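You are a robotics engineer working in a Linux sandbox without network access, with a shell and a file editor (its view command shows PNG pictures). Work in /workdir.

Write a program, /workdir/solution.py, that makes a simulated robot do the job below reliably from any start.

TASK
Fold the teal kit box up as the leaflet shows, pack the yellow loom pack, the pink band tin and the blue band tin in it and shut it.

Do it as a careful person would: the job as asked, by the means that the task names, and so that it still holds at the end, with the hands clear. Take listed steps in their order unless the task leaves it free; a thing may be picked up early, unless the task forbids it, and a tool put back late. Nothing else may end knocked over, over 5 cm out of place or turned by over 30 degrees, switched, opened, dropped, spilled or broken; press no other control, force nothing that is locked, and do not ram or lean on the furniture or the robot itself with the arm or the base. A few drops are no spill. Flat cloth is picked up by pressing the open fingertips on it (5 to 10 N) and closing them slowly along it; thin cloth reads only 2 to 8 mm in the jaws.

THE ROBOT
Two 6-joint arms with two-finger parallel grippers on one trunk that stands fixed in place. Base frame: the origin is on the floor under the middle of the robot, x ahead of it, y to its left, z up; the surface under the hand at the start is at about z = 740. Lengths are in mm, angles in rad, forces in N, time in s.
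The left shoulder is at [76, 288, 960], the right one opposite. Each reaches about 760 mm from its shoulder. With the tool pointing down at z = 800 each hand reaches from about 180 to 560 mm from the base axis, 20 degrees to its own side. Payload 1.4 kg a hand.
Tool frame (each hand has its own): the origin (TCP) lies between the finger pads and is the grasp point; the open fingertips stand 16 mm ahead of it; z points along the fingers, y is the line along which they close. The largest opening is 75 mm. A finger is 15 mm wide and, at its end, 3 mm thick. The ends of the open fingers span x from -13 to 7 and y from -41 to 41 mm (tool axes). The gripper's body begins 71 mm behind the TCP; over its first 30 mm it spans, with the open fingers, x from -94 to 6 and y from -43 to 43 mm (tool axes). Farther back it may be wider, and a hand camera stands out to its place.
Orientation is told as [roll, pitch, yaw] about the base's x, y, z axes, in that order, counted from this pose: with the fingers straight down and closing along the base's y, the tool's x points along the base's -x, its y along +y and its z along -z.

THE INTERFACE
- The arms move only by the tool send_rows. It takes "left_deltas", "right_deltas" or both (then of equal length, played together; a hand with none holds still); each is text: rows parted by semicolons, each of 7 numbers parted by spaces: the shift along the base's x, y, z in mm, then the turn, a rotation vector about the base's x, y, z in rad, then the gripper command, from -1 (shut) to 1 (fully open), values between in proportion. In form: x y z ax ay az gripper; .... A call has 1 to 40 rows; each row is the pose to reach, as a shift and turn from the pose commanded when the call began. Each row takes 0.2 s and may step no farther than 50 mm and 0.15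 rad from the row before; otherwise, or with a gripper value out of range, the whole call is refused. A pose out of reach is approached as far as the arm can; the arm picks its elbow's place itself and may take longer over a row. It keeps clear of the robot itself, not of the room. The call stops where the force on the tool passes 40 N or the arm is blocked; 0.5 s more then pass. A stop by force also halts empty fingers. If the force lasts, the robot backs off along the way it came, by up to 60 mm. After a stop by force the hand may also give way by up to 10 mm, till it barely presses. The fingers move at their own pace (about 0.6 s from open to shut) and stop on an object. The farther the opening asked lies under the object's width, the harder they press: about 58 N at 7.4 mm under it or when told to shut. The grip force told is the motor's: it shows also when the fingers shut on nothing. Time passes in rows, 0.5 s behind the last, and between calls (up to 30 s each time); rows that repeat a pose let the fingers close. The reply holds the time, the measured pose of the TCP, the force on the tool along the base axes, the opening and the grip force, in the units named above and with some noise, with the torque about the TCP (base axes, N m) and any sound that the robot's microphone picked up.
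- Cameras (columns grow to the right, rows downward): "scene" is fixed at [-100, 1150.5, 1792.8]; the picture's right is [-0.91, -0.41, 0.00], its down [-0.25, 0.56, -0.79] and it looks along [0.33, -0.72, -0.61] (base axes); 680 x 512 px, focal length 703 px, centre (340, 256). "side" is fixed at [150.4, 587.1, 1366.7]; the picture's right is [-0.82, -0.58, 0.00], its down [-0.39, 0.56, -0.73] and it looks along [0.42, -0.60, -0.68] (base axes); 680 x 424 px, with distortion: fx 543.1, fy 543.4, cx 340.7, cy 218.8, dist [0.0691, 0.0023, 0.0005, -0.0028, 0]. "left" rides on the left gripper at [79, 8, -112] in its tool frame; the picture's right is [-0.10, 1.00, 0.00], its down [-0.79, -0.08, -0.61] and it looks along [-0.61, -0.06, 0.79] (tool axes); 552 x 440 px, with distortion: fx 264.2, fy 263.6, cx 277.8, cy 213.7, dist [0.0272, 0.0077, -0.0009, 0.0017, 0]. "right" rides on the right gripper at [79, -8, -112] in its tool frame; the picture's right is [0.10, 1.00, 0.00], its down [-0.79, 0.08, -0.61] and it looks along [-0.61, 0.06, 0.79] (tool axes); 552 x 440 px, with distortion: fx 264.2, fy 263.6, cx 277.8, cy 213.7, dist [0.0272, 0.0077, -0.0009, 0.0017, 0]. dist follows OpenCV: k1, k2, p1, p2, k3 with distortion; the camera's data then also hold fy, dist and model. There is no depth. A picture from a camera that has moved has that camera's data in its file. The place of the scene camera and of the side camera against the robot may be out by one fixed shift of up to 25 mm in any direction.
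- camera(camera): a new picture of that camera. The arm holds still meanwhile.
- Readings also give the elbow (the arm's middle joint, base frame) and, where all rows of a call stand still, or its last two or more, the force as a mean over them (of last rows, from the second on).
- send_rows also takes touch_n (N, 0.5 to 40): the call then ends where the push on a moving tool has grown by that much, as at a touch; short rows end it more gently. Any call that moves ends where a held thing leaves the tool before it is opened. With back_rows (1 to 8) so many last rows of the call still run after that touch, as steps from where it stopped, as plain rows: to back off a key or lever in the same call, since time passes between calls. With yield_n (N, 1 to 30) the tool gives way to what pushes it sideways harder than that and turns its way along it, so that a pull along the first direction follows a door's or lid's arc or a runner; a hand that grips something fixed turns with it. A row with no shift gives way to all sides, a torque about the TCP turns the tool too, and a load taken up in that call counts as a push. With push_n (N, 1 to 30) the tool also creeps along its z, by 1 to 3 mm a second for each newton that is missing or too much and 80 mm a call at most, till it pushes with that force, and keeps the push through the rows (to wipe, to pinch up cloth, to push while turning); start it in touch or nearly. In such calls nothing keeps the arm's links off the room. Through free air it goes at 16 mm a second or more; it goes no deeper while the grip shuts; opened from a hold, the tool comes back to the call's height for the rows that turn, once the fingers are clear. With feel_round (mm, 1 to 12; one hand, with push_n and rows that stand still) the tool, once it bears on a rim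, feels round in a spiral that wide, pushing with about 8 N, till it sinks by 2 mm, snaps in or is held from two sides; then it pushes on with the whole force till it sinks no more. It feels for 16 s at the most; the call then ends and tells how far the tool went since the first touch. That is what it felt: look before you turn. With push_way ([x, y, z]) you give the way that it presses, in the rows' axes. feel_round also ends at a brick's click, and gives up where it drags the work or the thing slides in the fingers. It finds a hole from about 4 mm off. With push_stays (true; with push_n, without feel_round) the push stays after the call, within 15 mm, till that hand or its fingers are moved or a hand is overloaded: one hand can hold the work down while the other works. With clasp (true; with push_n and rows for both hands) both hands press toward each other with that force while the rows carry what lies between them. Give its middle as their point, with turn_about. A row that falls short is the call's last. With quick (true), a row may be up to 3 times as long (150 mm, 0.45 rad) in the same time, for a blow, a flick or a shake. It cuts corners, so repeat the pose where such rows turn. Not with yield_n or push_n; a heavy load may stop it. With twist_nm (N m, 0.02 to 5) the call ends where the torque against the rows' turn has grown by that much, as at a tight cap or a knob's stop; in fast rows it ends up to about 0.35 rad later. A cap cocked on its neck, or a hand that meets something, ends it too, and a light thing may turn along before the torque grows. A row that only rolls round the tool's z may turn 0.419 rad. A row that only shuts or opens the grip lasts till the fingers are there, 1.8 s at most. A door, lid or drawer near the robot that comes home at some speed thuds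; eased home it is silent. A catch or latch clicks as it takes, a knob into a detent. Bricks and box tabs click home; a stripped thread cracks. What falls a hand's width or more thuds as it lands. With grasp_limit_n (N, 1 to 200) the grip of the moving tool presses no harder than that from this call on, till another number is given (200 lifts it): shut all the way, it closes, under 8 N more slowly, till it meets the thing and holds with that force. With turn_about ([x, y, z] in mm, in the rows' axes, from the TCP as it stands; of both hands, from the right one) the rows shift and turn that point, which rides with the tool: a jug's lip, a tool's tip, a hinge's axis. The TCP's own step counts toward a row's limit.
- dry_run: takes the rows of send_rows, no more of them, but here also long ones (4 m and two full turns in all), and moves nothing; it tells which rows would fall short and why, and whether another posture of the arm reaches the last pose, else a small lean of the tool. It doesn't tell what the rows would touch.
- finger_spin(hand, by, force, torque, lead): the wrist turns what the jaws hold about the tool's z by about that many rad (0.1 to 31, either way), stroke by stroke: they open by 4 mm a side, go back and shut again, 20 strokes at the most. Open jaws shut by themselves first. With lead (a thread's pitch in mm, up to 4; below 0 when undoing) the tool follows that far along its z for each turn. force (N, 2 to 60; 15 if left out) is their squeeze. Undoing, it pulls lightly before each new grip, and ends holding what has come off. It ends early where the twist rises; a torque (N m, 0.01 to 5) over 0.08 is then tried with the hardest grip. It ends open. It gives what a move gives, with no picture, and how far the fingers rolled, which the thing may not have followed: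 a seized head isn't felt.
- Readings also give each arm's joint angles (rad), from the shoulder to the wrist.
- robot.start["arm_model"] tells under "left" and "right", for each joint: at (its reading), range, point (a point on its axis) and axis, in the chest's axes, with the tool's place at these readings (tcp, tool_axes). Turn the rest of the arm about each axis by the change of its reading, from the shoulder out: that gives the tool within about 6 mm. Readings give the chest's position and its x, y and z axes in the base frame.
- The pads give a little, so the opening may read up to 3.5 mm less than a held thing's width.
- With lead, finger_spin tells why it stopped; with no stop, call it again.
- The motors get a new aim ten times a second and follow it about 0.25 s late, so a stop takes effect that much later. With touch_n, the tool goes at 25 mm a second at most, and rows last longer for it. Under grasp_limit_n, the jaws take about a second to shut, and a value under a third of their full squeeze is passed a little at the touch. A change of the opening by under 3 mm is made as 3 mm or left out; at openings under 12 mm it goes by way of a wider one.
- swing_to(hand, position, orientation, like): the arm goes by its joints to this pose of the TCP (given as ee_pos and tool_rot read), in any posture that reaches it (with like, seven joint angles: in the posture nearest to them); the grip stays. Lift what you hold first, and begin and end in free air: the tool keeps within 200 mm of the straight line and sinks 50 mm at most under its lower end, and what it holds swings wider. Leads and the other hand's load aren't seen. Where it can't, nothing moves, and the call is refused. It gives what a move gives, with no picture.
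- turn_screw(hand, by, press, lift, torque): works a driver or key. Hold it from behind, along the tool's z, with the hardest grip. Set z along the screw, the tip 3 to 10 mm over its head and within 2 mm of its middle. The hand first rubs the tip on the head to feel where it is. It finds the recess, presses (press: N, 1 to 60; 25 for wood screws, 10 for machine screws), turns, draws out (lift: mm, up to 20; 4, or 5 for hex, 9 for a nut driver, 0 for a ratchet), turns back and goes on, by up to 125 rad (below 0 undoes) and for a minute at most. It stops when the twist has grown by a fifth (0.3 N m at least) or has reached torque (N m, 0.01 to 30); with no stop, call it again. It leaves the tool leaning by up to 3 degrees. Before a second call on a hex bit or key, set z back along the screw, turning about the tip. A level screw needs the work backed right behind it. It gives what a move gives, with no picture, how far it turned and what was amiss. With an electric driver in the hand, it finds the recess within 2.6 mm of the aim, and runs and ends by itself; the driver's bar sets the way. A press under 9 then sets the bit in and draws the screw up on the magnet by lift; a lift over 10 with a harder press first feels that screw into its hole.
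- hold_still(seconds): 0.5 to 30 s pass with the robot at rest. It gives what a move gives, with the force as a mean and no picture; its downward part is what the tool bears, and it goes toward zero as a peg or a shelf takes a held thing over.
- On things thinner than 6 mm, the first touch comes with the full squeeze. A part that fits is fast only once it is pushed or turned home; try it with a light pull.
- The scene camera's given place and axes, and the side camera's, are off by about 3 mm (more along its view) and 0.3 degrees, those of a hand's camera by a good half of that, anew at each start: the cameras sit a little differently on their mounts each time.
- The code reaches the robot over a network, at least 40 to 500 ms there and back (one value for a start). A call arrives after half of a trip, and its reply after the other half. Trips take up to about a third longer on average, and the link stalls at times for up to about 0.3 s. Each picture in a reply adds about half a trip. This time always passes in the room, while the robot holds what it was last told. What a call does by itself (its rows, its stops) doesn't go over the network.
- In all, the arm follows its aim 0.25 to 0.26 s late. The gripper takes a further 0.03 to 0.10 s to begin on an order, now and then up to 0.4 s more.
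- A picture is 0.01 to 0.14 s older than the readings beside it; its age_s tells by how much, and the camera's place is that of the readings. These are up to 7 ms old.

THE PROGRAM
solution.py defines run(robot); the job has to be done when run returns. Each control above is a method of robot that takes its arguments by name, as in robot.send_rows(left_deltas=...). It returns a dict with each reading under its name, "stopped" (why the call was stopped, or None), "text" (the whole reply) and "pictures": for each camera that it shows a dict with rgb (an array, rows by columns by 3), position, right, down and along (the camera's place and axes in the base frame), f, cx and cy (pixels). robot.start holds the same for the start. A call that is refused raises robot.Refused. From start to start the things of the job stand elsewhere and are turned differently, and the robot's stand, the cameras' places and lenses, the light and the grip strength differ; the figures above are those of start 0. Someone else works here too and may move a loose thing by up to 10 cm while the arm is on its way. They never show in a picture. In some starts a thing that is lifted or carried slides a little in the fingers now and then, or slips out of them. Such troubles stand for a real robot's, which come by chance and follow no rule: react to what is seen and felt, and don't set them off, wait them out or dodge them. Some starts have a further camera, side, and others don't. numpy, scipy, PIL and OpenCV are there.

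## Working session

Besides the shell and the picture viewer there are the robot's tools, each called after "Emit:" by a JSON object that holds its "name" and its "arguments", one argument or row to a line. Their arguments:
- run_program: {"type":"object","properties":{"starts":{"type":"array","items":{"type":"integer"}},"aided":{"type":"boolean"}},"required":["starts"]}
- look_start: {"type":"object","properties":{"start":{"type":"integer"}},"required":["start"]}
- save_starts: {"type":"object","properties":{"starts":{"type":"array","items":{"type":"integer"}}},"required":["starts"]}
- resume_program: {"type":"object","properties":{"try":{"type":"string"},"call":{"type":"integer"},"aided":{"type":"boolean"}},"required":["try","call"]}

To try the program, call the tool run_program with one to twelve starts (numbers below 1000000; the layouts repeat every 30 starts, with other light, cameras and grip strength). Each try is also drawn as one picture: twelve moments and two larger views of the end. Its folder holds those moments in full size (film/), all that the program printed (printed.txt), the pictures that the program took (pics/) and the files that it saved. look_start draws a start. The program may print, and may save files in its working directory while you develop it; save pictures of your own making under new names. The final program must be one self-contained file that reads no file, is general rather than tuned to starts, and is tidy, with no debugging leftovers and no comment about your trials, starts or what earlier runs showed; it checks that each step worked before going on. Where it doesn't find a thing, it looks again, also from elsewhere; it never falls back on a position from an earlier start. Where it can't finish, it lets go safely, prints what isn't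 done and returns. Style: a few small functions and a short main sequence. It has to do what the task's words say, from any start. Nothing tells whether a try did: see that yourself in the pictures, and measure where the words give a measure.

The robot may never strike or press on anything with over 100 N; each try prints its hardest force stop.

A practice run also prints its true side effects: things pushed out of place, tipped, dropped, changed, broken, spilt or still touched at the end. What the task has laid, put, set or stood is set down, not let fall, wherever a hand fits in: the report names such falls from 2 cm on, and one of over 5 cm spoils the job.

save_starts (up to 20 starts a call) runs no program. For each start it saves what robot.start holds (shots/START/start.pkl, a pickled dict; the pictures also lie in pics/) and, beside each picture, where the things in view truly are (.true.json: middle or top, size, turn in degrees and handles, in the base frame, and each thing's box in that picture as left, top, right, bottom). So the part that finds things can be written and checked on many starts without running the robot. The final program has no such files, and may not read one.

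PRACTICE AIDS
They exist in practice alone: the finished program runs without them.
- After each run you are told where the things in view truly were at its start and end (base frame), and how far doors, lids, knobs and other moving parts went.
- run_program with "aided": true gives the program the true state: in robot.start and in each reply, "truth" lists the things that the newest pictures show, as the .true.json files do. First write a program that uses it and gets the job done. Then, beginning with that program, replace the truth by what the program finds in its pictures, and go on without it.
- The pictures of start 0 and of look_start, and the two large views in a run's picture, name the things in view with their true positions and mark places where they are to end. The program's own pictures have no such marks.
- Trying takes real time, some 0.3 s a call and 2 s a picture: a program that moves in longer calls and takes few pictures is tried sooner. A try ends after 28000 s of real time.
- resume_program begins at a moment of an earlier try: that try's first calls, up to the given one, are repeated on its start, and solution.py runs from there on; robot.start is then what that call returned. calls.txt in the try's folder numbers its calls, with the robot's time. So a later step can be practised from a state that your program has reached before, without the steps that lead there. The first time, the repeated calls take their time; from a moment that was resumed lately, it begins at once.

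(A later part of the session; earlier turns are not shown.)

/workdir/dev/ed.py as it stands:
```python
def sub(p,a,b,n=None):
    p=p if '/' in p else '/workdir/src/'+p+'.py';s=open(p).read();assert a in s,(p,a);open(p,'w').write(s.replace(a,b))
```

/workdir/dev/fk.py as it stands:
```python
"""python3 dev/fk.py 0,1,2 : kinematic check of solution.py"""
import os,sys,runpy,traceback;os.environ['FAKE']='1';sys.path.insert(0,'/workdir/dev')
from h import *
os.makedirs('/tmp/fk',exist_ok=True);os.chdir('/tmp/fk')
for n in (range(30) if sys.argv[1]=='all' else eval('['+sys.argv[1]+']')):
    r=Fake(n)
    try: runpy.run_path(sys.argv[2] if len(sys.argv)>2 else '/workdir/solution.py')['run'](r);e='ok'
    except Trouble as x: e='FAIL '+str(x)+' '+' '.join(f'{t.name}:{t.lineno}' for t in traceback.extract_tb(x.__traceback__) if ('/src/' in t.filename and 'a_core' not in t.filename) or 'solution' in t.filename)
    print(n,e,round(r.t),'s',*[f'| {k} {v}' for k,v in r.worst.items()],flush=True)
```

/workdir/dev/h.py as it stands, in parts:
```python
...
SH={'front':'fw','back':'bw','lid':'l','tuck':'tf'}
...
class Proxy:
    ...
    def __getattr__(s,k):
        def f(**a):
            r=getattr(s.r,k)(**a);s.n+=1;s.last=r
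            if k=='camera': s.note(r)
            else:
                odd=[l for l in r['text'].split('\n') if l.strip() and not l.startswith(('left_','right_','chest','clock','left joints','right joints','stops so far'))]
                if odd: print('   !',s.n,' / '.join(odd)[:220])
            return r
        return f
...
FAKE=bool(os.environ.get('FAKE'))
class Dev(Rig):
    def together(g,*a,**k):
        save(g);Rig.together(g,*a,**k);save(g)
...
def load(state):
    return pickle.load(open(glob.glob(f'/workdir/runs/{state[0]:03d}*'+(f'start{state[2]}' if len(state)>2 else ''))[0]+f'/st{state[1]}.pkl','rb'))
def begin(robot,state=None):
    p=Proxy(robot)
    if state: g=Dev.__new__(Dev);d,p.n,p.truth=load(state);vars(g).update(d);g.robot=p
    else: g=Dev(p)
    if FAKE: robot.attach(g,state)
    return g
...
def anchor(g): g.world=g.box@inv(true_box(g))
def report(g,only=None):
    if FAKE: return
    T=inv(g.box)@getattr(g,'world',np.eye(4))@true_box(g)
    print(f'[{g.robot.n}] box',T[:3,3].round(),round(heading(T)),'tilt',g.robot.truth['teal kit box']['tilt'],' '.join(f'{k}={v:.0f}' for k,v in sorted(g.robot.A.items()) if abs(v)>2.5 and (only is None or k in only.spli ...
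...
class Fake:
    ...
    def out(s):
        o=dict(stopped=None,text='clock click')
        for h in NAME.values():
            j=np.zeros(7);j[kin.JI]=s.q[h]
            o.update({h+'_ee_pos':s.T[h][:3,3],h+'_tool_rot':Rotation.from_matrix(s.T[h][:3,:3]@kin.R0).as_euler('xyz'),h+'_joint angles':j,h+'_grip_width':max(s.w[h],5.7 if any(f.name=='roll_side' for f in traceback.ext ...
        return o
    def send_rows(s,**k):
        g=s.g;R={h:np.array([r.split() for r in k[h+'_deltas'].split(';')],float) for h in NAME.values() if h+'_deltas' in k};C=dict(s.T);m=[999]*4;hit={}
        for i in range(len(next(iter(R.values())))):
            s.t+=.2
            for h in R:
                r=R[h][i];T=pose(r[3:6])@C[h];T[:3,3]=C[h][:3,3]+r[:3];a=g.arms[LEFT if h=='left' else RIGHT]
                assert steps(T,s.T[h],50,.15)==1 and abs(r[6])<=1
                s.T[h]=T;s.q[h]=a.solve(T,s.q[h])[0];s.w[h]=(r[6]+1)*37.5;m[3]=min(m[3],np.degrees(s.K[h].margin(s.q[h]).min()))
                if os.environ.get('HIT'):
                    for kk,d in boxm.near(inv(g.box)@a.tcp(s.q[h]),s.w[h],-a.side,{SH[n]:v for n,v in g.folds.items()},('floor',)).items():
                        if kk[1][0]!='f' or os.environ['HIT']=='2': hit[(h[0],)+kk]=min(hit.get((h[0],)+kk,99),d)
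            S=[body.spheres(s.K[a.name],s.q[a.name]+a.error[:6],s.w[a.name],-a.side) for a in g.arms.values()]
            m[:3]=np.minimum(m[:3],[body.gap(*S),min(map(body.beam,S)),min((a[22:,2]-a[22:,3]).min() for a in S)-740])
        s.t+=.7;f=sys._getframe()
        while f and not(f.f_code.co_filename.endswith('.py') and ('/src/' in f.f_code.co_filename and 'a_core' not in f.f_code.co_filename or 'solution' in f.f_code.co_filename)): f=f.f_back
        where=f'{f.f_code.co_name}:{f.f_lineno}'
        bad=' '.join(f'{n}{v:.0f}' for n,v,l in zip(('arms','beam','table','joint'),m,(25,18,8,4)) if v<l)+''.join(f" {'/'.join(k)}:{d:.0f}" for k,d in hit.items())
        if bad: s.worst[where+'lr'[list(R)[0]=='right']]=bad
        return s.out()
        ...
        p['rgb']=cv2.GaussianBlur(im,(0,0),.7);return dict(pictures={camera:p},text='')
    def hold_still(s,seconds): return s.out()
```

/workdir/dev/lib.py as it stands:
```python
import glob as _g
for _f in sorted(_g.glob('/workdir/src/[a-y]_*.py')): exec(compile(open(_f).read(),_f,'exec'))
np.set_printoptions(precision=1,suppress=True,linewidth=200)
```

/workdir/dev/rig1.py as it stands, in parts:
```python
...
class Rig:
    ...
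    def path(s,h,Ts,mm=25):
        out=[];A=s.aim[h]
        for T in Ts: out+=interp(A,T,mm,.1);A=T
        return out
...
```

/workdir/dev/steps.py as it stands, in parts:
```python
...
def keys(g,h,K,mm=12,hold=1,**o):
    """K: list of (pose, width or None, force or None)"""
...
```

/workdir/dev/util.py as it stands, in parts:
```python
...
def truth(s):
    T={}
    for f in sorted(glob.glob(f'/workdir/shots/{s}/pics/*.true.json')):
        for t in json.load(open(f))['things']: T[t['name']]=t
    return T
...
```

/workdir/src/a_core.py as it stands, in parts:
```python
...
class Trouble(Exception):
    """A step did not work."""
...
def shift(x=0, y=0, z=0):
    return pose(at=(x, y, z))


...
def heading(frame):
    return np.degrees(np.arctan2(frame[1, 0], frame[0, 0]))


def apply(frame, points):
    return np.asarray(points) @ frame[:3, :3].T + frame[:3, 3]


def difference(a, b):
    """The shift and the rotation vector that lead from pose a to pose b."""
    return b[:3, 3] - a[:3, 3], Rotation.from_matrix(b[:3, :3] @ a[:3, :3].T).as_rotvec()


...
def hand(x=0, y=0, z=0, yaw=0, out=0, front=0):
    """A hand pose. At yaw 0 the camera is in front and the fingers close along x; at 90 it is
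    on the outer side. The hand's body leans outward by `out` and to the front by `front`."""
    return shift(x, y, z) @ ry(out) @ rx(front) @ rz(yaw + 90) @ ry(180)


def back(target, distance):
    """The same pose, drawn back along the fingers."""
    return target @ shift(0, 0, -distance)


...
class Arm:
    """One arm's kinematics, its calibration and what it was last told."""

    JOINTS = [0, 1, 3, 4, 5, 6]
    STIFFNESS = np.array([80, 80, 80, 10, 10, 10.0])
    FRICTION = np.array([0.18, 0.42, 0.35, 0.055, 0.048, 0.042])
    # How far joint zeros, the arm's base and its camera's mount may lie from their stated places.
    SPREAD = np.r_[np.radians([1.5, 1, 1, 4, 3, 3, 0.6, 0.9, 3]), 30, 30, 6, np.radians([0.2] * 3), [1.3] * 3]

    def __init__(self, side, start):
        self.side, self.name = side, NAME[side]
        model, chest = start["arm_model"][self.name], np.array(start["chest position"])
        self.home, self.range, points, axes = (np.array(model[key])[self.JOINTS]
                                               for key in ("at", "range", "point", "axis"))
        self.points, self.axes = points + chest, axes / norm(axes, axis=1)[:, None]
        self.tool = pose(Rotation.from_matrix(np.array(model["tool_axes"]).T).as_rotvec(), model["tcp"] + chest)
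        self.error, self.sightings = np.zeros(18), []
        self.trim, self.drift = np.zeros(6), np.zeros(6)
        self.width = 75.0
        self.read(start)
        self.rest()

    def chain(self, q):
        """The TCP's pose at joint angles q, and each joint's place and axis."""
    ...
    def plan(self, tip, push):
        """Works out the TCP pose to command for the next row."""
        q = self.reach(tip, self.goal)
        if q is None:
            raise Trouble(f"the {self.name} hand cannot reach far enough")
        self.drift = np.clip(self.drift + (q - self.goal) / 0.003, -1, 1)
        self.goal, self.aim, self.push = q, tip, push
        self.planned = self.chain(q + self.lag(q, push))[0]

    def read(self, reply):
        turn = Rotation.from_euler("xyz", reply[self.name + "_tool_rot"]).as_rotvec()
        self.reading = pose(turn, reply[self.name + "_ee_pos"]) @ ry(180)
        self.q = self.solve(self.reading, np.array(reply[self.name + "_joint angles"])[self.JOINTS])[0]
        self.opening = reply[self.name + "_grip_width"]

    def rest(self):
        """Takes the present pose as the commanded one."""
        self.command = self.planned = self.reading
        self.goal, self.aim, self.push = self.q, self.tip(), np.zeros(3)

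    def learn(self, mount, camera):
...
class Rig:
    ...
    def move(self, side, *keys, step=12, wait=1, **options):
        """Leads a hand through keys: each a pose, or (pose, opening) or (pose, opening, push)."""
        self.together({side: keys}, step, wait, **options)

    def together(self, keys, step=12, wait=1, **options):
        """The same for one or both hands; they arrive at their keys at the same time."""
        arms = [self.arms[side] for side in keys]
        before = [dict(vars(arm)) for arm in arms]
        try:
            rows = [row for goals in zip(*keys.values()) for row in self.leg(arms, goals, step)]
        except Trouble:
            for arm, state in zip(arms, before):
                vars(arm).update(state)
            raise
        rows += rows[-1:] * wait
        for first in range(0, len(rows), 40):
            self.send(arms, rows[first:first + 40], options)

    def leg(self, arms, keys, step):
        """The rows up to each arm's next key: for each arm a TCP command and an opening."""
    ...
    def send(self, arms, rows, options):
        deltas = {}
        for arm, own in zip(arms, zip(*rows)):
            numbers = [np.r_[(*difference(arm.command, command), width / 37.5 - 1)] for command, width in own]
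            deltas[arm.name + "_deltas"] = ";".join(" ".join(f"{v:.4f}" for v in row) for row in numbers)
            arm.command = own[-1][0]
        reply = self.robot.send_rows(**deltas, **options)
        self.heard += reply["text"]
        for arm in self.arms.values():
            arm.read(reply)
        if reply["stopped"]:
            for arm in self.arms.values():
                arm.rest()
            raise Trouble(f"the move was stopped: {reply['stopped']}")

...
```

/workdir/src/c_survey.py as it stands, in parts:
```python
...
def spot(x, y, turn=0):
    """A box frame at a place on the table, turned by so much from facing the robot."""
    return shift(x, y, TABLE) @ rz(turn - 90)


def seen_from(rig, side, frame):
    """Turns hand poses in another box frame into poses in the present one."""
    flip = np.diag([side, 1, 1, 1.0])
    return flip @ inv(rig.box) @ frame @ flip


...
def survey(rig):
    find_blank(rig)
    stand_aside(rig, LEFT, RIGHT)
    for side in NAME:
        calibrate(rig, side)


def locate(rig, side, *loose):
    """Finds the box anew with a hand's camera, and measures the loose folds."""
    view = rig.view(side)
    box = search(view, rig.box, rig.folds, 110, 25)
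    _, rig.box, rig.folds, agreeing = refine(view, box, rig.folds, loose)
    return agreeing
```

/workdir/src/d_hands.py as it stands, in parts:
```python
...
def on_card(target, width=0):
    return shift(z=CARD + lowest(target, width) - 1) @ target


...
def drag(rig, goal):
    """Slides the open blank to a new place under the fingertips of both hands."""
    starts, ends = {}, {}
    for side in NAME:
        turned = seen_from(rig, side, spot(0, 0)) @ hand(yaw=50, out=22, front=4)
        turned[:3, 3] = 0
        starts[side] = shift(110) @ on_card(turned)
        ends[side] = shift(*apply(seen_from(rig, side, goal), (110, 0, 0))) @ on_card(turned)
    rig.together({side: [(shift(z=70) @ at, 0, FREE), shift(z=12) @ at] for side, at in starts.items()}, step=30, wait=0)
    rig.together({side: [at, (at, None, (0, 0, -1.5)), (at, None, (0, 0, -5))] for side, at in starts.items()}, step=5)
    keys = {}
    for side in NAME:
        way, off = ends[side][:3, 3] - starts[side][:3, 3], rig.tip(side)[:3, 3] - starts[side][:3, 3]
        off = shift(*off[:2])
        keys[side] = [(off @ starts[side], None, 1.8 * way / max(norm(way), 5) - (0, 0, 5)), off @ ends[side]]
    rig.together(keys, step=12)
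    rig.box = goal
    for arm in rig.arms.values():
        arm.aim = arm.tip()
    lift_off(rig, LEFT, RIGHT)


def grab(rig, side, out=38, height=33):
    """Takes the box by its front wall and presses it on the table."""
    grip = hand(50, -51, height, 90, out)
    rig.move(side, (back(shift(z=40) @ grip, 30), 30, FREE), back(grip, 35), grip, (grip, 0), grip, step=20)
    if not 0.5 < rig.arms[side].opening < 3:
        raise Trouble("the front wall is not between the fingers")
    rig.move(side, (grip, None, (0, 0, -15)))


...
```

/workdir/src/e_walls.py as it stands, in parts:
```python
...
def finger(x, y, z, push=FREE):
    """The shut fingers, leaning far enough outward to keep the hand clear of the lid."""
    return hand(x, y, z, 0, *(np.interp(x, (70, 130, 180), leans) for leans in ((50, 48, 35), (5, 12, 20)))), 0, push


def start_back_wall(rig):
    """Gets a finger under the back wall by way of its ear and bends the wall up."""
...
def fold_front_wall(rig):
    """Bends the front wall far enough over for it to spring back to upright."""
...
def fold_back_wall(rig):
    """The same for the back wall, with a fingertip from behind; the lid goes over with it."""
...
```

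View /workdir/start0/pics/000_side.png

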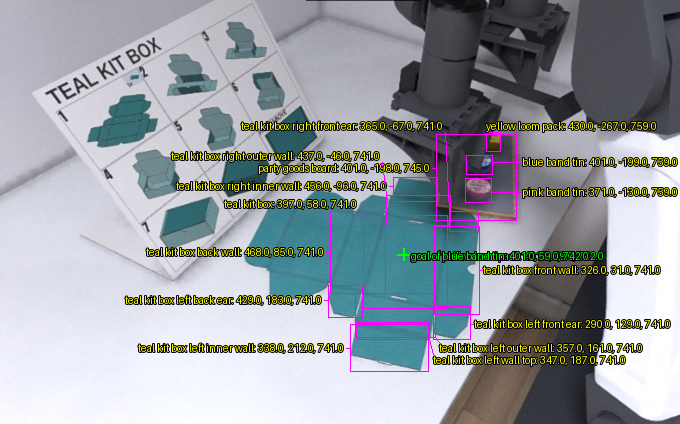

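```bash
cd /workdir && cat solution.py; cat dev/util.py dev/body.py dev/boxm.py; tail -25 runs/071_start14/printed.txt; tail -12 runs/071_start18/printed.txt; tail -12 runs/071_start2/printed.txt; ls runs | tail
```

```text
import sys;sys.path.insert(0,'/workdir/dev')
from h import *
def run(robot):
    g=begin(robot,(71,42,14));T=on_card(hand(66,-18,0,90,38),44)
    g.move(RIGHT,T,(T,None,(0,0,-1.5)),step=5)
    try:
        for f in(8,14,16,18,20,22,24,26):
            g.move(RIGHT,(T,None,(0,0,-f)),wait=2);a=g.arms[1];say(g,RIGHT,f'{f} {norm(difference(a.command,a.reading)[0]):.0f} {g.robot.last["right_wrist_force"]}')
    except Trouble as e: print(e)
    lift_off(g,RIGHT)
    T=on_card(hand(66,-18,0,90,38),44);g.move(RIGHT,shift(z=12)@T);g.move(RIGHT,T,(T,None,(0,0,-1.5)),step=5)
    try: g.move(RIGHT,*[(T,None,(0,0,-f)) for f in np.linspace(2,12,25)],wait=5);say(g,RIGHT,'slow')
    except Trouble as e: print(e)
    lift_off(g,RIGHT);stand_aside(g,LEFT,RIGHT)
    import re
    for s,y in((RIGHT,0),(LEFT,200),(RIGHT,150)):
      for z,yaw,out,front in((5,50,22,4),(5,0,0,0),(60,0,0,0),(5,90,20,0),(5,90,20,20),(20,0,0,31),(20,0,45,31),(10,0,22,45),(22,70,36,0),(130,60,12,8)):
        a=g.arms[s];P=lambda x:shift(x,y,740)@rz(-90)@mirrored(s,hand(0,0,z,yaw,out,front))@inv(TIP)
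        xs=[400]+list(range(395,200,-5));rows=';'.join(' '.join('%.4f'%v for v in np.r_[(*difference(a.command,P(x)),-1)]) for x in xs)
        t=robot.dry_run(**{a.name+'_deltas':rows})['text'];m=re.search(r'row (\d+)',t);r=int(m.group(1)) if m else None
        if r:
            x=xs[r-1];K=kin.Kin(util.start(14)['arm_model'][a.name]);q=a.q
            for X in (400,x): q=a.solve(P(X),q)[0]
            print(a.name,y,z,yaw,out,front,'x',x,'beam %.0f'%body.beam(body.spheres(K,q,0,-s)),np.degrees(q).round(),t[:110].replace('\n',' '))
        else: print(a.name,y,z,yaw,out,front,t[:80])
import json,glob,pickle,numpy as np,cv2
from scipy.spatial.transform import Rotation as Rot
def loadpic(path):
    p=json.load(open(path[:-4]+'.json')); p={k:(np.array(v) if isinstance(v,list) else v) for k,v in p.items()}
    p['rgb']=cv2.imread(path)[:,:,::-1].copy(); return p
def truth(s):
    T={}
    for f in sorted(glob.glob(f'/workdir/shots/{s}/pics/*.true.json')):
        for t in json.load(open(f))['things']: T[t['name']]=t
    return T
def start(s): return pickle.load(open(f'/workdir/shots/{s}/start.pkl','rb'))
def Kd(p): return np.array([[p['f'],0,p['cx']],[0,p.get('fy',p['f']),p['cy']],[0,0,1.]]),np.array(p.get('dist',[0,0,0,0,0]),float)
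def camT(p):
    T=np.eye(4);M=np.array([p['right'],p['down'],p['along']]).T
    U,_,V=np.linalg.svd(M);T[:3,:3]=U@V;T[:3,3]=p['position'];return T
def proj(p,Tcam,P):
    q=(np.asarray(P,float)-Tcam[:3,3])@Tcam[:3,:3]
    x=q[...,0]/q[...,2];y=q[...,1]/q[...,2];K,d=Kd(p);r=x*x+y*y;k=1+d[0]*r+d[1]*r*r+d[4]*r**3
    return np.stack([K[0,0]*(x*k+2*d[2]*x*y+d[3]*(r+2*x*x))+K[0,2],K[1,1]*(y*k+d[2]*(r+2*y*y)+2*d[3]*x*y)+K[1,2]],-1)
def boxT(t):
    T=np.eye(4);T[:3,:3]=Rot.from_euler('z',t['yaw'],degrees=True).as_matrix();T[:3,3]=t['centre'];return T
def rect(p,Tcam,x0,x1,y0,y1,s,z=0.75):
    X,Y=np.meshgrid(np.arange(x0,x1,1/s),np.arange(y1,y0,-1/s))
    uv=proj(p,Tcam,np.stack([X,Y,X*0+z],-1)).astype(np.float32)
    return cv2.remap(p['rgb'],uv[...,0],uv[...,1],cv2.INTER_CUBIC)
def montage(ims,n,path,f=1):
    h=max(i.shape[0] for i in ims);w=max(i.shape[1] for i in ims)
    ims=[np.pad(i,((0,h-i.shape[0]),(0,w-i.shape[1]),(0,0))) for i in ims]
    while len(ims)%n: ims.append(ims[0]*0)
    M=np.vstack([np.hstack(ims[i:i+n]) for i in range(0,len(ims),n)])
    if f!=1: M=cv2.resize(M,None,fx=f,fy=f,interpolation=cv2.INTER_AREA if f<1 else cv2.INTER_CUBIC)
    cv2.imwrite(path,M[:,:,::-1])
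import numpy as np,cv2
from kin import *
from util import proj,camT
from scipy.spatial import ConvexHull
def boxp(x,y,z): return np.array([[a,b,c] for a in x for b in y for c in z],float)
def cyl(a,b,r,n=10):
    a,b=np.array(a,float),np.array(b,float);d=(b-a)/np.linalg.norm(b-a);u=np.cross(d,[.3,.5,.8]);u/=np.linalg.norm(u);v=np.cross(d,u)
    c=r*(np.cos(t:=np.arange(n)*2*np.pi/n)[:,None]*u+np.sin(t)[:,None]*v);return np.vstack([a+c,b+c])
def hand(w,side):
    out={}
    for s in(1,-1):
        F=np.vstack([boxp((-5,6),(0,3),(16,)),boxp((-45,6),(0,22),(-60,)),boxp((-45,6),(0,22),(-71,))]);F[:,1]=(F[:,1]+w/2)*s;out['f%d'%s]=F
    out['palm']=boxp((-94,6),(-43,43),(-71,-101))
    out['motor']=cyl((-44,0,-100),(-44,0,-150),33)
    out['rod']=cyl((-15,0,-112),(80,8*side,-116),7)
    out['cam']=boxp((68,96),(8*side-12,8*side+12),(-128,-104))
    return out
def draw(im,p,C,parts,col):
    for V in parts:
        uv=proj(p,C,V).astype(np.float32);cv2.polylines(im,[(cv2.convexHull(uv)*16).astype(np.int32)],True,col,1,cv2.LINE_AA,4)
def tf(T,V): return V@T[:3,:3].T+T[:3,3]
def line(a,b,r,n): return np.c_[np.linspace(a,b,n),np.linspace(*(r if np.ndim(r) else (r,r)),n)]
def spheres(K,q,w,side):
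    T,A,P=K.fk(q,True);S=[]
    for s in(1,-1):
        S+=[line((0,s*(w/2+1.5),13),(-5,s*(w/2+10),-62),(4,11),6),line((-8,s*(w/2+3),0),(-38,s*(w/2+10),-62),(5,11),5)]
    S+=[line((x,-30,-86),(x,30,-86),15,4) for x in(-9,-32,-56,-79)]
    S+=[line((-44,0,-115),(-44,0,-175),33,3),line((-10,0,-135),(78,8*side,-125),8,6),[[83,8*side,-122,18]]]
    S=np.vstack(S);S[:,:3]=tf(T,S[:,:3]);c=tf(T,np.array([-44,0,-166.]))
    return np.vstack([S,line(c+A[4]*40,c+A[4]*72,36,2),line(P[3]-A[3]*15,P[3]+A[3]*15,38,2),line(P[3],P[2],33,7),line(P[2],P[1],35,7)])
def gap(a,b): return (np.linalg.norm(a[:,None,:3]-b[None,:,:3],axis=2)-a[:,3:]-b[:,3]).min()
def beam(a,x=150,z0=850,z1=900):
    a=a[:-4];return (np.hypot(np.maximum(a[:,0]-x,0),np.maximum(np.maximum(z0-a[:,2],a[:,2]-z1),0))-a[:,3]).min()
import numpy as np,cv2
from kin import *
from scipy.spatial import ConvexHull
def mirror(p): return p+[(-x,y) for x,y in p[::-1]]
# name: parent, hinge point, outward way, outline
PAN={'floor':(None,(0,0),(0,1),mirror([(85.7,-51),(85.7,51)])),
 'fw':('floor',(0,-51),(0,-1),mirror([(83.3,-51),(83.3,-101.2),(10.5,-101.2),(7.5,-94),(0.1,-91)])),
 'bw':('floor',(0,51),(0,1),mirror([(83.3,51),(83.3,100),(77.2,101)])),
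 'l':('bw',(0,101),(0,1),mirror([(77.2,101),(77.2,200.6)])),
 'tf':('l',(0,200.6),(0,1),mirror([(72,200.6),(72,228),(65.6,241.5),(52,245.8)]))}
for c,s in(('l',-1),('r',1)):
    m=lambda p,t=1:[(s*x,t*y) for x,y in p]
    ear=[(83.3,53),(129.8,57),(129.8,84),(105,98.3),(83.3,99.6)]
    PAN[c+'fe']=('fw',(s*83.3,-75),(s,0),m(ear,-1));PAN[c+'be']=('bw',(s*83.3,75),(s,0),m(ear))
    PAN[c+'lw']=('l',(s*77.2,150),(s,0),m([(77.2,103.5),(86,106),(96.4,113),(107.5,127),(118.5,146),(118.5,182),(77.2,196.5)]))
    PAN[c+'ow']=('floor',(s*85.7,0),(s,0),m([(85.7,-52.6),(135.7,-52.6),(135.7,52.6),(85.7,52.6)]))
    PAN[c+'wt']=(c+'ow',(s*135.7,0),(s,0),m([(135.7,-48.8),(140.4,-48.6),(140.4,48.6),(135.7,48.8)]))
    PAN[c+'iw']=(c+'wt',(s*140.4,0),(s,0),m([(140.4,-48.6),(189,-45.7),(189,45.7),(140.4,48.6)]))
def frames(A):
    T={}
    for k,(p,h,n,_) in PAN.items():
        if p is None: T[k]=mk(np.eye(3),[0,0,.75]);continue
        R=rv(np.array([n[1],-n[0],0])*np.radians(A.get(k,0)));h=np.array([*h,0]);T[k]=T[p]@mk(R,h-R@h)
    return T
def _pts(o):
    o=np.array(o,float);E=[np.linspace(a,b,int(np.linalg.norm(b-a)/2.5)+2) for a,b in zip(o,np.roll(o,-1,0))]
    G=np.stack(np.meshgrid(*[np.arange(a+1,b,3) for a,b in zip(o.min(0),o.max(0))]),-1).reshape(-1,2)
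    G=np.array([g for g in G if cv2.pointPolygonTest(o.astype(np.float32),tuple(g),False)>0]).reshape(-1,2);P=np.vstack(E+[G]);return np.c_[P,np.zeros(len(P)),np.ones(len(P))]
PTS={k:_pts(v[3]) for k,v in PAN.items()}
import body
_H={}
def hulls(w,side):
    k=(round(w),side)
    if k not in _H:
        p=body.hand(max(k[0],0),side);p['wrist']=body.cyl((-44,0,-150),(-44,0,-200),38);_H[k]={n:ConvexHull(v).equations for n,v in p.items()}
    return _H[k]
def near(T,w,side,A,skip=(),lim=4):
    """T: TCP in the box frame"""
    out={};F=frames(A);Ti=inv(T)
    for k,P in PTS.items():
        if k in skip: continue
        Q=P@(Ti@F[k]).T
        if np.linalg.norm(Q[:,:3]-[0,0,-80],axis=1).min()>170: continue
        for n,E in hulls(w,side).items():
            d=(Q@E.T).max(1).min()-.75
            if d<lim: out[(k,n)]=d
    return out
  File "<frozen runpy>", line 203, in _run_module_as_main
  File "<frozen runpy>", line 88, in _run_code
  File "solution.py", line 9, in run
    start_back_wall(g);loc(g,LEFT,'back');y=np.clip(g.box[1,3],90,255);drag(g,spot(385,y,3+(y-60)*.045));loc(g,LEFT,'back')
    ~~~~~~~~~~~~~~~^^^
  File "/workdir/src/e_walls.py", line 44, in start_back_wall
    press_on(rig, RIGHT, hand(66, -18, 0, 90, 38))
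    ~~~~~~~~^^^^^^^^^^^^^^^^^^^^^^^^^^^^^^^^^^^^^^
  File "/workdir/src/d_hands.py", line 18, in press_on
    rig.move(side, target, (target, None, (0, 0, -1.5)), (target, None, (0, 0, -force)), step=5)
    ~~~~~~~~^^^^^^^^^^^^^^^^^^^^^^^^^^^^^^^^^^^^^^^^^^^^^^^^^^^^^^^^^^^^^^^^^^^^^^^^^^^^^^^^^^^^
  File "/workdir/src/a_core.py", line 236, in move
    self.together({side: keys}, step, wait, **options)
    ~~~~~~~~~~~~~^^^^^^^^^^^^^^^^^^^^^^^^^^^^^^^^^^^^^
  File "/workdir/dev/h.py", line 30, in together
    save(g);Rig.together(g,*a,**k);save(g)
            ~~~~~~~~~~~~^^^^^^^^^^
  File "/workdir/src/a_core.py", line 250, in together
    self.send(arms, rows[first:first + 40], options)
    ~~~~~~~~~^^^^^^^^^^^^^^^^^^^^^^^^^^^^^^^^^^^^^^^
  File "/workdir/src/a_core.py", line 285, in send
    raise Trouble(f"the move was stopped: {reply['stopped']}")
lib.Trouble: the move was stopped: stopped in row 12 (right hand): the arm was blocked (hand on something outside); the commanded pose is now the measured one
  File "<frozen runpy>", line 88, in _run_code
  File "solution.py", line 9, in run
    start_back_wall(g);loc(g,LEFT,'back');y=np.clip(g.box[1,3],90,255);drag(g,spot(385,y,3+(y-60)*.045));loc(g,LEFT,'back')
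    ~~~~~~~~~~~~~~~^^^
  File "/workdir/src/e_walls.py", line 45, in start_back_wall
    flip_up(rig, LEFT, shift(83.3, 70), 46.5, hand(out=4, front=6))
    ~~~~~~~^^^^^^^^^^^^^^^^^^^^^^^^^^^^^^^^^^^^^^^^^^^^^^^^^^^^^^^^
  File "/workdir/src/e_walls.py", line 34, in flip_up
    raise Trouble("a flap did not come off the table")
lib.Trouble: a flap did not come off the table
068_start19
069_start19
069_start3
069_start8
070_start17
070_start18
070_start29
071_start14
071_start2
072_start14tail: cannot open 'runs/071_start18/printed.txt' for reading: No such file or directory
```

```bash
cd /workdir && head -30 runs/071_start2/printed.txt | cut -c1-330; head -20 runs/071_start14/printed.txt | cut -c1-300; ls runs/071_start2 runs/071_start2/pics | head -60; cat runs/071_start2/solution.py 2>/dev/null
```

```text
   ! 36 right hand out of reach, approached as far as the arm can: row 9 (row 9: the arm would meet the robot's body; short by 18.0 mm and 0.0 rad)
   ! 37 right hand out of reach, approached as far as the arm can: row 1 (row 1: the arm would meet the robot's body; short by 4.0 mm and 0.0 rad)
locate 358 {}
[41] box [-1. -2.  0.] 0 tilt 0 
   ! 43 right hand out of reach, approached as far as the arm can: row 7 (row 7: the arm would meet the robot's body; short by 8.0 mm and 0.017 rad)
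Traceback (most recent call last):
  File "solution.py", line 9, in run
    start_back_wall(g);loc(g,LEFT,'back');y=np.clip(g.box[1,3],90,255);drag(g,spot(385,y,3+(y-60)*.045));loc(g,LEFT,'back')
    ~~~~~~~~~~~~~~~^^^
  File "/workdir/src/e_walls.py", line 45, in start_back_wall
    flip_up(rig, LEFT, shift(83.3, 70), 46.5, hand(out=4, front=6))
    ~~~~~~~^^^^^^^^^^^^^^^^^^^^^^^^^^^^^^^^^^^^^^^^^^^^^^^^^^^^^^^^
  File "/workdir/src/e_walls.py", line 34, in flip_up
    raise Trouble("a flap did not come off the table")
lib.Trouble: a flap did not come off the table
locate 339 {}
[41] box [-0.  1.  0.] 0 tilt 0 
   ! 43 stopped in row 12 (right hand): the arm was blocked (hand on something outside); the commanded pose is now the measured one
Traceback (most recent call last):
  File "solution.py", line 9, in run
    start_back_wall(g);loc(g,LEFT,'back');y=np.clip(g.box[1,3],90,255);drag(g,spot(385,y,3+(y-60)*.045));loc(g,LEFT,'back')
    ~~~~~~~~~~~~~~~^^^
  File "/workdir/src/e_walls.py", line 44, in start_back_wall
    press_on(rig, RIGHT, hand(66, -18, 0, 90, 38))
    ~~~~~~~~^^^^^^^^^^^^^^^^^^^^^^^^^^^^^^^^^^^^^^
  File "/workdir/src/d_hands.py", line 18, in press_on
    rig.move(side, target, (target, None, (0, 0, -1.5)), (target, None, (0, 0, -force)), step=5)
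    ~~~~~~~~^^^^^^^^^^^^^^^^^^^^^^^^^^^^^^^^^^^^^^^^^^^^^^^^^^^^^^^^^^^^^^^^^^^^^^^^^^^^^^^^^^^^
  File "/workdir/src/a_core.py", line 236, in move
    self.together({side: keys}, step, wait, **options)
    ~~~~~~~~~~~~~^^^^^^^^^^^^^^^^^^^^^^^^^^^^^^^^^^^^^
runs/071_start2:
calls.txt
film
film.png
pics
printed.txt
solution.py
st0.pkl
st1.pkl
st10.pkl
st11.pkl
st12.pkl
st13.pkl
st14.pkl
st15.pkl
st16.pkl
st17.pkl
st18.pkl
st19.pkl
st2.pkl
st20.pkl
st21.pkl
st22.pkl
st23.pkl
st24.pkl
st25.pkl
st26.pkl
st27.pkl
st28.pkl
st29.pkl
st3.pkl
st30.pkl
st31.pkl
st32.pkl
st33.pkl
st34.pkl
st35.pkl
st36.pkl
st37.pkl
st38.pkl
st39.pkl
st4.pkl
st40.pkl
st41.pkl
st42.pkl
st43.pkl
st44.pkl
st45.pkl
st46.pkl
st47.pkl
st48.pkl
st49.pkl
st5.pkl
st50.pkl
st51.pkl
st52.pkl
st53.pkl
st54.pkl
st55.pkl
st56.pkl
import sys;sys.path.insert(0,'/workdir/dev')
from h import *
def loc(g,s,*loose):
    g.move(s,(hand(190,-20,130,60,12,8),75,FREE),step=35,wait=2);n=locate(g,s,*loose)
    if not FAKE: print('locate',n,{SH[k]:round(g.folds[k]) for k in loose});report(g)
def run(robot):
    g=begin(robot);survey(g);anchor(g)
    x,y=g.box[:2,3];drag(g,spot(min(x-8,400),min(y+20,270),4));loc(g,LEFT)
    start_back_wall(g);loc(g,LEFT,'back');y=np.clip(g.box[1,3],90,255);drag(g,spot(385,y,3+(y-60)*.045));loc(g,LEFT,'back')
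    fold_front_wall(g);loc(g,LEFT,'front','back');fold_back_wall(g);loc(g,LEFT,'front','back');loc(g,RIGHT,'front','back')
```

```bash
cd /workdir && cat > /tmp/a.py <<'E'
import os,sys;os.environ['FAKE']='1';sys.path.insert(0,'/workdir/dev')
from h import *
for st in(14,2):
  for n in range(35,42):
    d,_,tr=load((71,n,st));B=d['box']
    print(st,n,B[:2,3],round(heading(B)+90),*[(NAME[s][0],a.aim[:3,3],a.tip()[:3,3]) for s,a in d['arms'].items()])
E
python3 /tmp/a.py; sed -n 1,400p dev/kin.py | head -70
```

```text
14 35 [352.5 226. ] -31 ('l', array([310., 460., 910.]), array([311. , 460.6, 910.5])) ('r', array([310., -60., 910.]), array([309.5, -58.5, 911.1]))
14 36 [352.5 226. ] -31 ('l', array([408.9, 320.4, 755. ]), array([407.8, 319.6, 756.3])) ('r', array([296.1, 131.6, 755. ]), array([297.3, 131.4, 755.6]))
14 37 [352.5 226. ] -31 ('l', array([408.9, 320.4, 743. ]), array([407.9, 320.6, 743.7])) ('r', array([296.1, 131.6, 743. ]), array([295.2, 131.3, 743.6]))
14 38 [344.5 246. ] 4 ('l', array([337.5, 356.9, 743.6]), array([337.5, 356.9, 743.6])) ('r', array([345.2, 136.7, 744. ]), array([345.2, 136.7, 744. ]))
14 39 [344.5 246. ] 4 ('l', array([335.7, 365.9, 811.8]), array([336.9, 365.4, 810.8])) ('r', array([344. , 127.3, 812.1]), array([343. , 128.4, 810.7]))
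14 40 [344.5 246. ] 4 ('l', array([311.3, 434.1, 870. ]), array([312.3, 433.3, 870.9])) ('r', array([344. , 127.3, 812.1]), array([343. , 128.3, 810.5]))
14 41 [343.7 246.6] -6 ('l', array([311.3, 434.1, 870. ]), array([312.3, 433.3, 870.9])) ('r', array([344. , 127.3, 812.1]), array([343. , 128.3, 810.5]))
2 35 [269.2  92.3] -16 ('l', array([310. , 352.3, 910. ]), array([308.9, 353. , 908.9])) ('r', array([ 310. , -167.7,  910. ]), array([ 309.9, -168.4,  910.8]))
2 36 [269.2  92.3] -16 ('l', array([298.8, 198.2, 755. ]), array([297.2, 197.4, 755.2])) ('r', array([239.5, -13.6, 755. ]), array([240.7, -13. , 773.5]))
2 37 [269.2  92.3] -16 ('l', array([298.8, 198.2, 743. ]), array([297. , 198.5, 751.2])) ('r', array([239.5, -13.6, 743. ]), array([240.5, -13.4, 772.7]))
2 38 [261.2 112.3] 4 ('l', array([236.8, 223.9, 751.3]), array([236.8, 223.9, 751.3])) ('r', array([282.5,  13.2, 775.7]), array([282.5,  13.2, 775.7]))
2 39 [261.2 112.3] 4 ('l', array([236.2, 233. , 819.6]), array([243.5, 227.8, 833.6])) ('r', array([279.8,   3. , 843.4]), array([288.7,  21.7, 883.9]))
2 40 [261.2 112.3] 4 ('l', array([228. , 300.5, 870. ]), array([234.6, 293.9, 884. ])) ('r', array([279.8,   3. , 843.4]), array([288.9,  21.9, 884.6]))
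2 41 [270.9  90.7] -16 ('l', array([228. , 300.5, 870. ]), array([234.6, 293.9, 884. ])) ('r', array([279.8,   3. , 843.4]), array([288.9,  21.9, 884.6]))
import numpy as np
from scipy.spatial.transform import Rotation as Rot
R0=np.diag([-1.,1,-1])
JI=[0,1,3,4,5,6]
def mk(R,p):
    T=np.eye(4);T[:3,:3]=R;T[:3,3]=p;return T
def inv(T): return mk(T[:3,:3].T,-T[:3,:3].T@T[:3,3])
def rv(v):
    v=np.asarray(v,float);a=np.linalg.norm(v)
    if a<1e-12: return np.eye(3)
    x,y,z=v/a;K=np.array([[0,-z,y],[z,0,-x],[-y,x,0]]);return np.eye(3)+np.sin(a)*K+(1-np.cos(a))*K@K
def lg(R): return Rot.from_matrix(R).as_rotvec()
def read(r,h): return mk(Rot.from_euler('xyz',r[h+'_tool_rot']).as_matrix()@R0,r[h+'_ee_pos'])
def tool(p,roll=0,pitch=0,yaw=0): return mk(Rot.from_euler('xyz',[roll,pitch,yaw],degrees=True).as_matrix()@R0,p)
def ftool(p,yaw=0,pitch=0,roll=0): return mk(Rot.from_euler('ZYX',[yaw,pitch,roll],degrees=True).as_matrix()@R0,p)
class Kin:
    def __init__(s,m,chest=(0,0,960)):
        s.at=np.array(m['at'])[JI];s.rng=np.array(m['range'])[JI];s.pt=np.array(m['point'])[JI]+chest
        s.ax=np.array(m['axis'])[JI];s.ax/=np.linalg.norm(s.ax,axis=1)[:,None]
        U,_,V=np.linalg.svd(np.array(m['tool_axes']).T);s.T0=mk(U@V,np.array(m['tcp'])+chest)
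    def fk(s,q,full=False):
        T=np.eye(4);A=[];P=[]
        for i in range(6):
            A.append(T[:3,:3]@s.ax[i]);P.append(T[:3,:3]@s.pt[i]+T[:3,3])
            R=rv(s.ax[i]*(q[i]-s.at[i]));T=T@mk(R,s.pt[i]-R@s.pt[i])
        T=T@s.T0
        return (T,np.array(A),np.array(P)) if full else T
    def jac(s,q):
        T,A,P=s.fk(q,True);return T,np.vstack([np.cross(A,T[:3,3]-P).T,A.T])
    def ik(s,G,q=None,clip=False):
        q=np.array(s.at if q is None else q,float)
        for _ in range(60):
            T,J=s.jac(q);e=np.r_[G[:3,3]-T[:3,3],200*lg(G[:3,:3]@T[:3,:3].T)];J[3:]*=200
            if np.linalg.norm(e)<.02: break
            d=np.linalg.solve(J.T@J+25*np.eye(6),J.T@e);q+=d*min(1,.4/np.abs(d).max())
            if clip:q=np.clip(q,*s.rng.T)
        return q,np.linalg.norm(e)
    def margin(s,q): return np.minimum(q-s.rng[:,0],s.rng[:,1]-q)
```

```bash
cd /workdir && cat > /tmp/e.py <<'E'
import sys;sys.path.insert(0,'/workdir/dev')
from ed import sub
sub('a_core','''        self.goal, self.aim, self.push = q, tip, push
        self.planned = self.chain(q + self.lag(q, push))[0]
''','''        self.goal, self.aim, self.push = q, tip, push
        tcp = self.chain(q)[0]
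        for _ in range(3):
            self.planned = self.chain(q + self.lag(q, push))[0]
            push = push * min(1, self.FARTHEST / norm(difference(tcp, self.planned)[0] + 1e-6))
''')
sub('a_core','''    # How far joint zeros''','''    FARTHEST = 110  # with its command much farther off than this, the arm counts as blocked
    # How far joint zeros''')
sub('a_core','''        self.read(start)
        self.rest()
''','''        self.read(start)
        self.rest(self.reading)
''')
sub('a_core','''    def rest(self):
        """Takes the present pose as the commanded one."""
        self.command = self.planned = self.reading
        self.goal, self.aim, self.push = self.q, self.tip(), np.zeros(3)
''','''    def rest(self, command):
        """Drops what was planned: the next move starts from where the hand is."""
        self.command = self.planned = command
        self.goal, self.aim, self.push, self.width = self.q, self.tip(), np.zeros(3), self.told
''')
sub('a_core','''        self.width = 75.0
''','''        self.told = 75.0
''')
sub('a_core','''        before = [dict(vars(arm)) for arm in arms]
        try:
            rows = [row for goals in zip(*keys.values()) for row in self.leg(arms, goals, step)]
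        except Trouble:
            for arm, state in zip(arms, before):
                vars(arm).update(state)
            raise
        rows += rows[-1:] * wait
        for first in range(0, len(rows), 40):
            self.send(arms, rows[first:first + 40], options)
''','''        try:
            rows = [row for goals in zip(*keys.values()) for row in self.leg(arms, goals, step)]
            rows += rows[-1:] * wait
            for first in range(0, len(rows), 40):
                self.send(arms, rows[first:first + 40], options)
        except Trouble:
            for arm in arms:
                arm.rest(arm.command)
            raise
''')
sub('a_core','''            arm.command = own[-1][0]
        reply = self.robot.send_rows(**deltas, **options)
        self.heard += reply["text"]
        for arm in self.arms.values():
            arm.read(reply)
        if reply["stopped"]:
            for arm in self.arms.values():
                arm.rest()
''','''        if "fall short" in self.robot.dry_run(**deltas)["text"]:
            raise Trouble("a move would fall short")
        reply = self.robot.send_rows(**deltas, **options)
        self.heard += reply["text"]
        for arm, (command, width) in zip(arms, rows[-1]):
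            arm.command, arm.told = command, width
        for arm in self.arms.values():
            arm.read(reply)
        if reply["stopped"]:
            for arm in self.arms.values():
                arm.rest(arm.reading)
''')
sub('d_hands','''        turned = seen_from(rig, side, spot(0, 0)) @ hand(yaw=50, out=22, front=4)
        turned[:3, 3] = 0
        starts[side] = shift(110) @ on_card(turned)
        ends[side] = shift(*apply(seen_from(rig, side, goal), (110, 0, 0))) @ on_card(turned)
    rig.together({side: [(shift(z=70) @ at, 0, FREE), shift(z=12) @ at] for side, at in starts.items()}, step=30, wait=0)
''','''        turned = seen_from(rig, side, spot(0, 0)) @ hand(yaw=75, out=24)
        turned[:3, 3] = 0
        starts[side] = shift(112, 25) @ on_card(turned)
        ends[side] = shift(*apply(seen_from(rig, side, goal), (112, 25, 0))) @ on_card(turned)
    rig.together({side: [(back(at, 70), 0, FREE), shift(z=12) @ at] for side, at in starts.items()}, step=30, wait=0)
''')
sub('/workdir/dev/h.py','''            r=getattr(s.r,k)(**a);s.n+=1;s.last=r
''','''            r=getattr(s.r,k)(**a)
            if k=='dry_run':
                if 'fall short' in r['text']: print('   ! dry',r['text'][:250])
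                return r
            s.n+=1;s.last=r
''')
sub('/workdir/dev/h.py','''    def hold_still(s,seconds): return s.out()''','''    def hold_still(s,seconds): return s.out()
    def dry_run(s,**k): return dict(text='')''')
sub('/workdir/dev/h.py','(25,18,8,4)','(25,33,8,4)')
E
python3 /tmp/e.py; head -50 runs/072_start14/calls.txt | tail -14 | cut -c1-150; tail -5 runs/072_start14/calls.txt | cut -c1-150
```

```text
37 61.5 s send_rows
38 63.9 s send_rows
39 66.1 s send_rows
40 68.3 s send_rows
41 68.4 s camera
42 71.5 s send_rows
43 73.0 s send_rows
44 74.7 s send_rows
45 76.3 s send_rows
46 77.5 s send_rows
47 79.2 s send_rows
48 80.8 s send_rows
49 82.6 s send_rows
50 84.2 s send_rows
79 98.9 s dry_run
80 99.0 s dry_run
81 99.1 s dry_run
82 99.2 s dry_run
83 99.3 s dry_run
```

```bash
cd /workdir && cat > /tmp/e.py <<'E'
import sys;sys.path.insert(0,'/workdir/dev')
from ed import sub
sub('/workdir/dev/h.py','''            if k=='dry_run':
''','''            if k=='dry_run':
                s.n+=1
''')
sub('c_survey','''def locate(rig, side, *loose):
    """Finds the box anew with a hand's camera, and measures the loose folds."""
    view = rig.view(side)
''','''def look(rig, side, *loose):
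    """Finds the box anew with a hand's camera, and measures the loose folds."""
    frame = spot(np.clip(rig.box[0, 3] + 20, 340, 390), rig.box[1, 3])
    rig.move(side, (seen_from(rig, side, frame) @ hand(190, -20, 130, 60, 15, 10), 75, FREE), step=35, wait=2)
    view = rig.view(side)
''')
sub('d_hands','''def grab(rig''','''def bring(rig, goal, *loose):
    """Drags the blank till it is seen to lie near the goal."""
    for _ in range(3):
        way, turn = difference(rig.box, goal)
        if norm(way) < 20 and norm(turn) < 0.1:
            break
        drag(rig, goal)
        look(rig, LEFT, *loose)


def grab(rig''')
E
python3 /tmp/e.py
cat > solution.py <<'E'
import sys;sys.path.insert(0,'/workdir/dev')
from h import *
def loc(g,s,*loose):
    n=look(g,s,*loose)
    if not FAKE: print('locate',n,{SH[k]:round(g.folds[k]) for k in loose});report(g)
def ymin(g):
    return np.clip(max(t['centre'][1] for k,t in g.robot.truth.items() if k.endswith(('tin','pack')) and not k.startswith('goal'))+290,60,255)
def run(robot):
    g=begin(robot);survey(g);anchor(g);y0=ymin(g)
    x,y=g.box[:2,3];bring(g,spot(min(x-8,390),min(y+20,270),4));report(g)
    start_back_wall(g);loc(g,LEFT,'back');y=np.clip(g.box[1,3],y0,255);bring(g,spot(385,y,3+(y-60)*.045),'back');report(g)
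    fold_front_wall(g);loc(g,LEFT,'front','back');fold_back_wall(g);loc(g,LEFT,'front','back')
E
python3 dev/fk.py all 2>&1 | cut -c1-260
```

```text
0 ok 161 s
1 ok 150 s
2 ok 162 s | press_on:17r beam31 | press_on:18r beam31 | flip_up:21l beam31 | flip_up:23l beam31 | flip_up:24l beam31 | flip_up:26l beam31 | flip_up:29l beam31 | flip_up:31l beam31 | start_back_wall:47l beam31 | start_back_wall:48l beam31 | start_back_wall:49l
3 ok 160 s
4 ok 161 s
5 FAIL the right hand cannot reach far enough run:10 bring:54 drag:34 49 s
6 ok 162 s
7 FAIL the right hand cannot reach far enough run:11 bring:54 drag:45 lift_off:22 103 s
8 ok 149 s
9 ok 161 s
10 ok 162 s | start_back_wall:49l beam33 | start_back_wall:51l beam18 | lift_off:22r beam18 | look:68l beam22
11 ok 161 s
12 ok 160 s
13 ok 162 s | start_back_wall:51l beam24 | lift_off:22r beam24 | look:68l beam27
14 FAIL the right hand cannot reach far enough run:11 bring:54 drag:45 lift_off:22 103 s
15 ok 161 s
16 ok 160 s
17 ok 160 s
18 ok 162 s
19 ok 161 s
20 ok 162 s
21 FAIL the right hand cannot reach far enough run:11 bring:54 drag:41 100 s
22 ok 162 s
23 ok 149 s
24 ok 149 s
25 ok 150 s
26 ok 162 s
27 ok 160 s
28 ok 160 s
29 ok 160 s
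```

```bash
cd /workdir && cat > /tmp/e.py <<'E'
import sys;sys.path.insert(0,'/workdir/dev')
from ed import sub
sub('d_hands','''    starts, ends = {}, {}
    for side in NAME:
        turned = seen_from(rig, side, spot(0, 0)) @ hand(yaw=75, out=24)
        turned[:3, 3] = 0
        starts[side] = shift(112, 25) @ on_card(turned)
        ends[side] = shift(*apply(seen_from(rig, side, goal), (112, 25, 0))) @ on_card(turned)
''','''    starts, ends, far = {}, {}, np.clip((rig.box[0, 3] - 290) / 100, 0, 1)
    for side in NAME:
        turned = seen_from(rig, side, spot(0, 0)) @ hand(yaw=75, out=28, front=12 * far)
        turned[:3, 3] = 0
        place = (112, 25 - 35 * far, 0)
        starts[side] = shift(*place) @ on_card(turned)
        ends[side] = shift(*apply(seen_from(rig, side, goal), place)) @ on_card(turned)
''')
sub('e_walls','finger(150, 88, 14), finger(180, 70, 70)','finger(150, 88, 14), finger(180, 88, 50)')
E
python3 /tmp/e.py; python3 dev/fk.py 2,5,7,10,13,14,21,20,18,3 2>&1 | cut -c1-660
```

```text
2 ok 161 s | press_on:17r beam31 | press_on:18r beam31 | flip_up:21l beam31 | flip_up:23l beam31 | flip_up:24l beam31 | flip_up:26l beam31 | flip_up:29l beam31 | flip_up:31l beam31 | start_back_wall:47l beam31 | start_back_wall:48l beam31 | start_back_wall:49l beam31 | start_back_wall:51l beam31 | lift_off:22r beam31
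5 ok 149 s
7 ok 161 s
10 ok 162 s | start_back_wall:49l beam33
13 ok 162 s
14 ok 162 s
21 ok 161 s
20 ok 161 s
18 ok 162 s
3 ok 160 s
```

```bash
cd /workdir && python3 - <<'E'
import sys;sys.path.insert(0,'/workdir/dev')
from ed import sub
sub('e_walls','hand(66, -18, 0, 90, 38)','hand(66, -10, 0, 90, 38)')
E
python3 dev/fk.py 2,10 2>&1 | cut -c1-660
```

```text
2 ok 161 s
10 ok 162 s | start_back_wall:49l beam33
```

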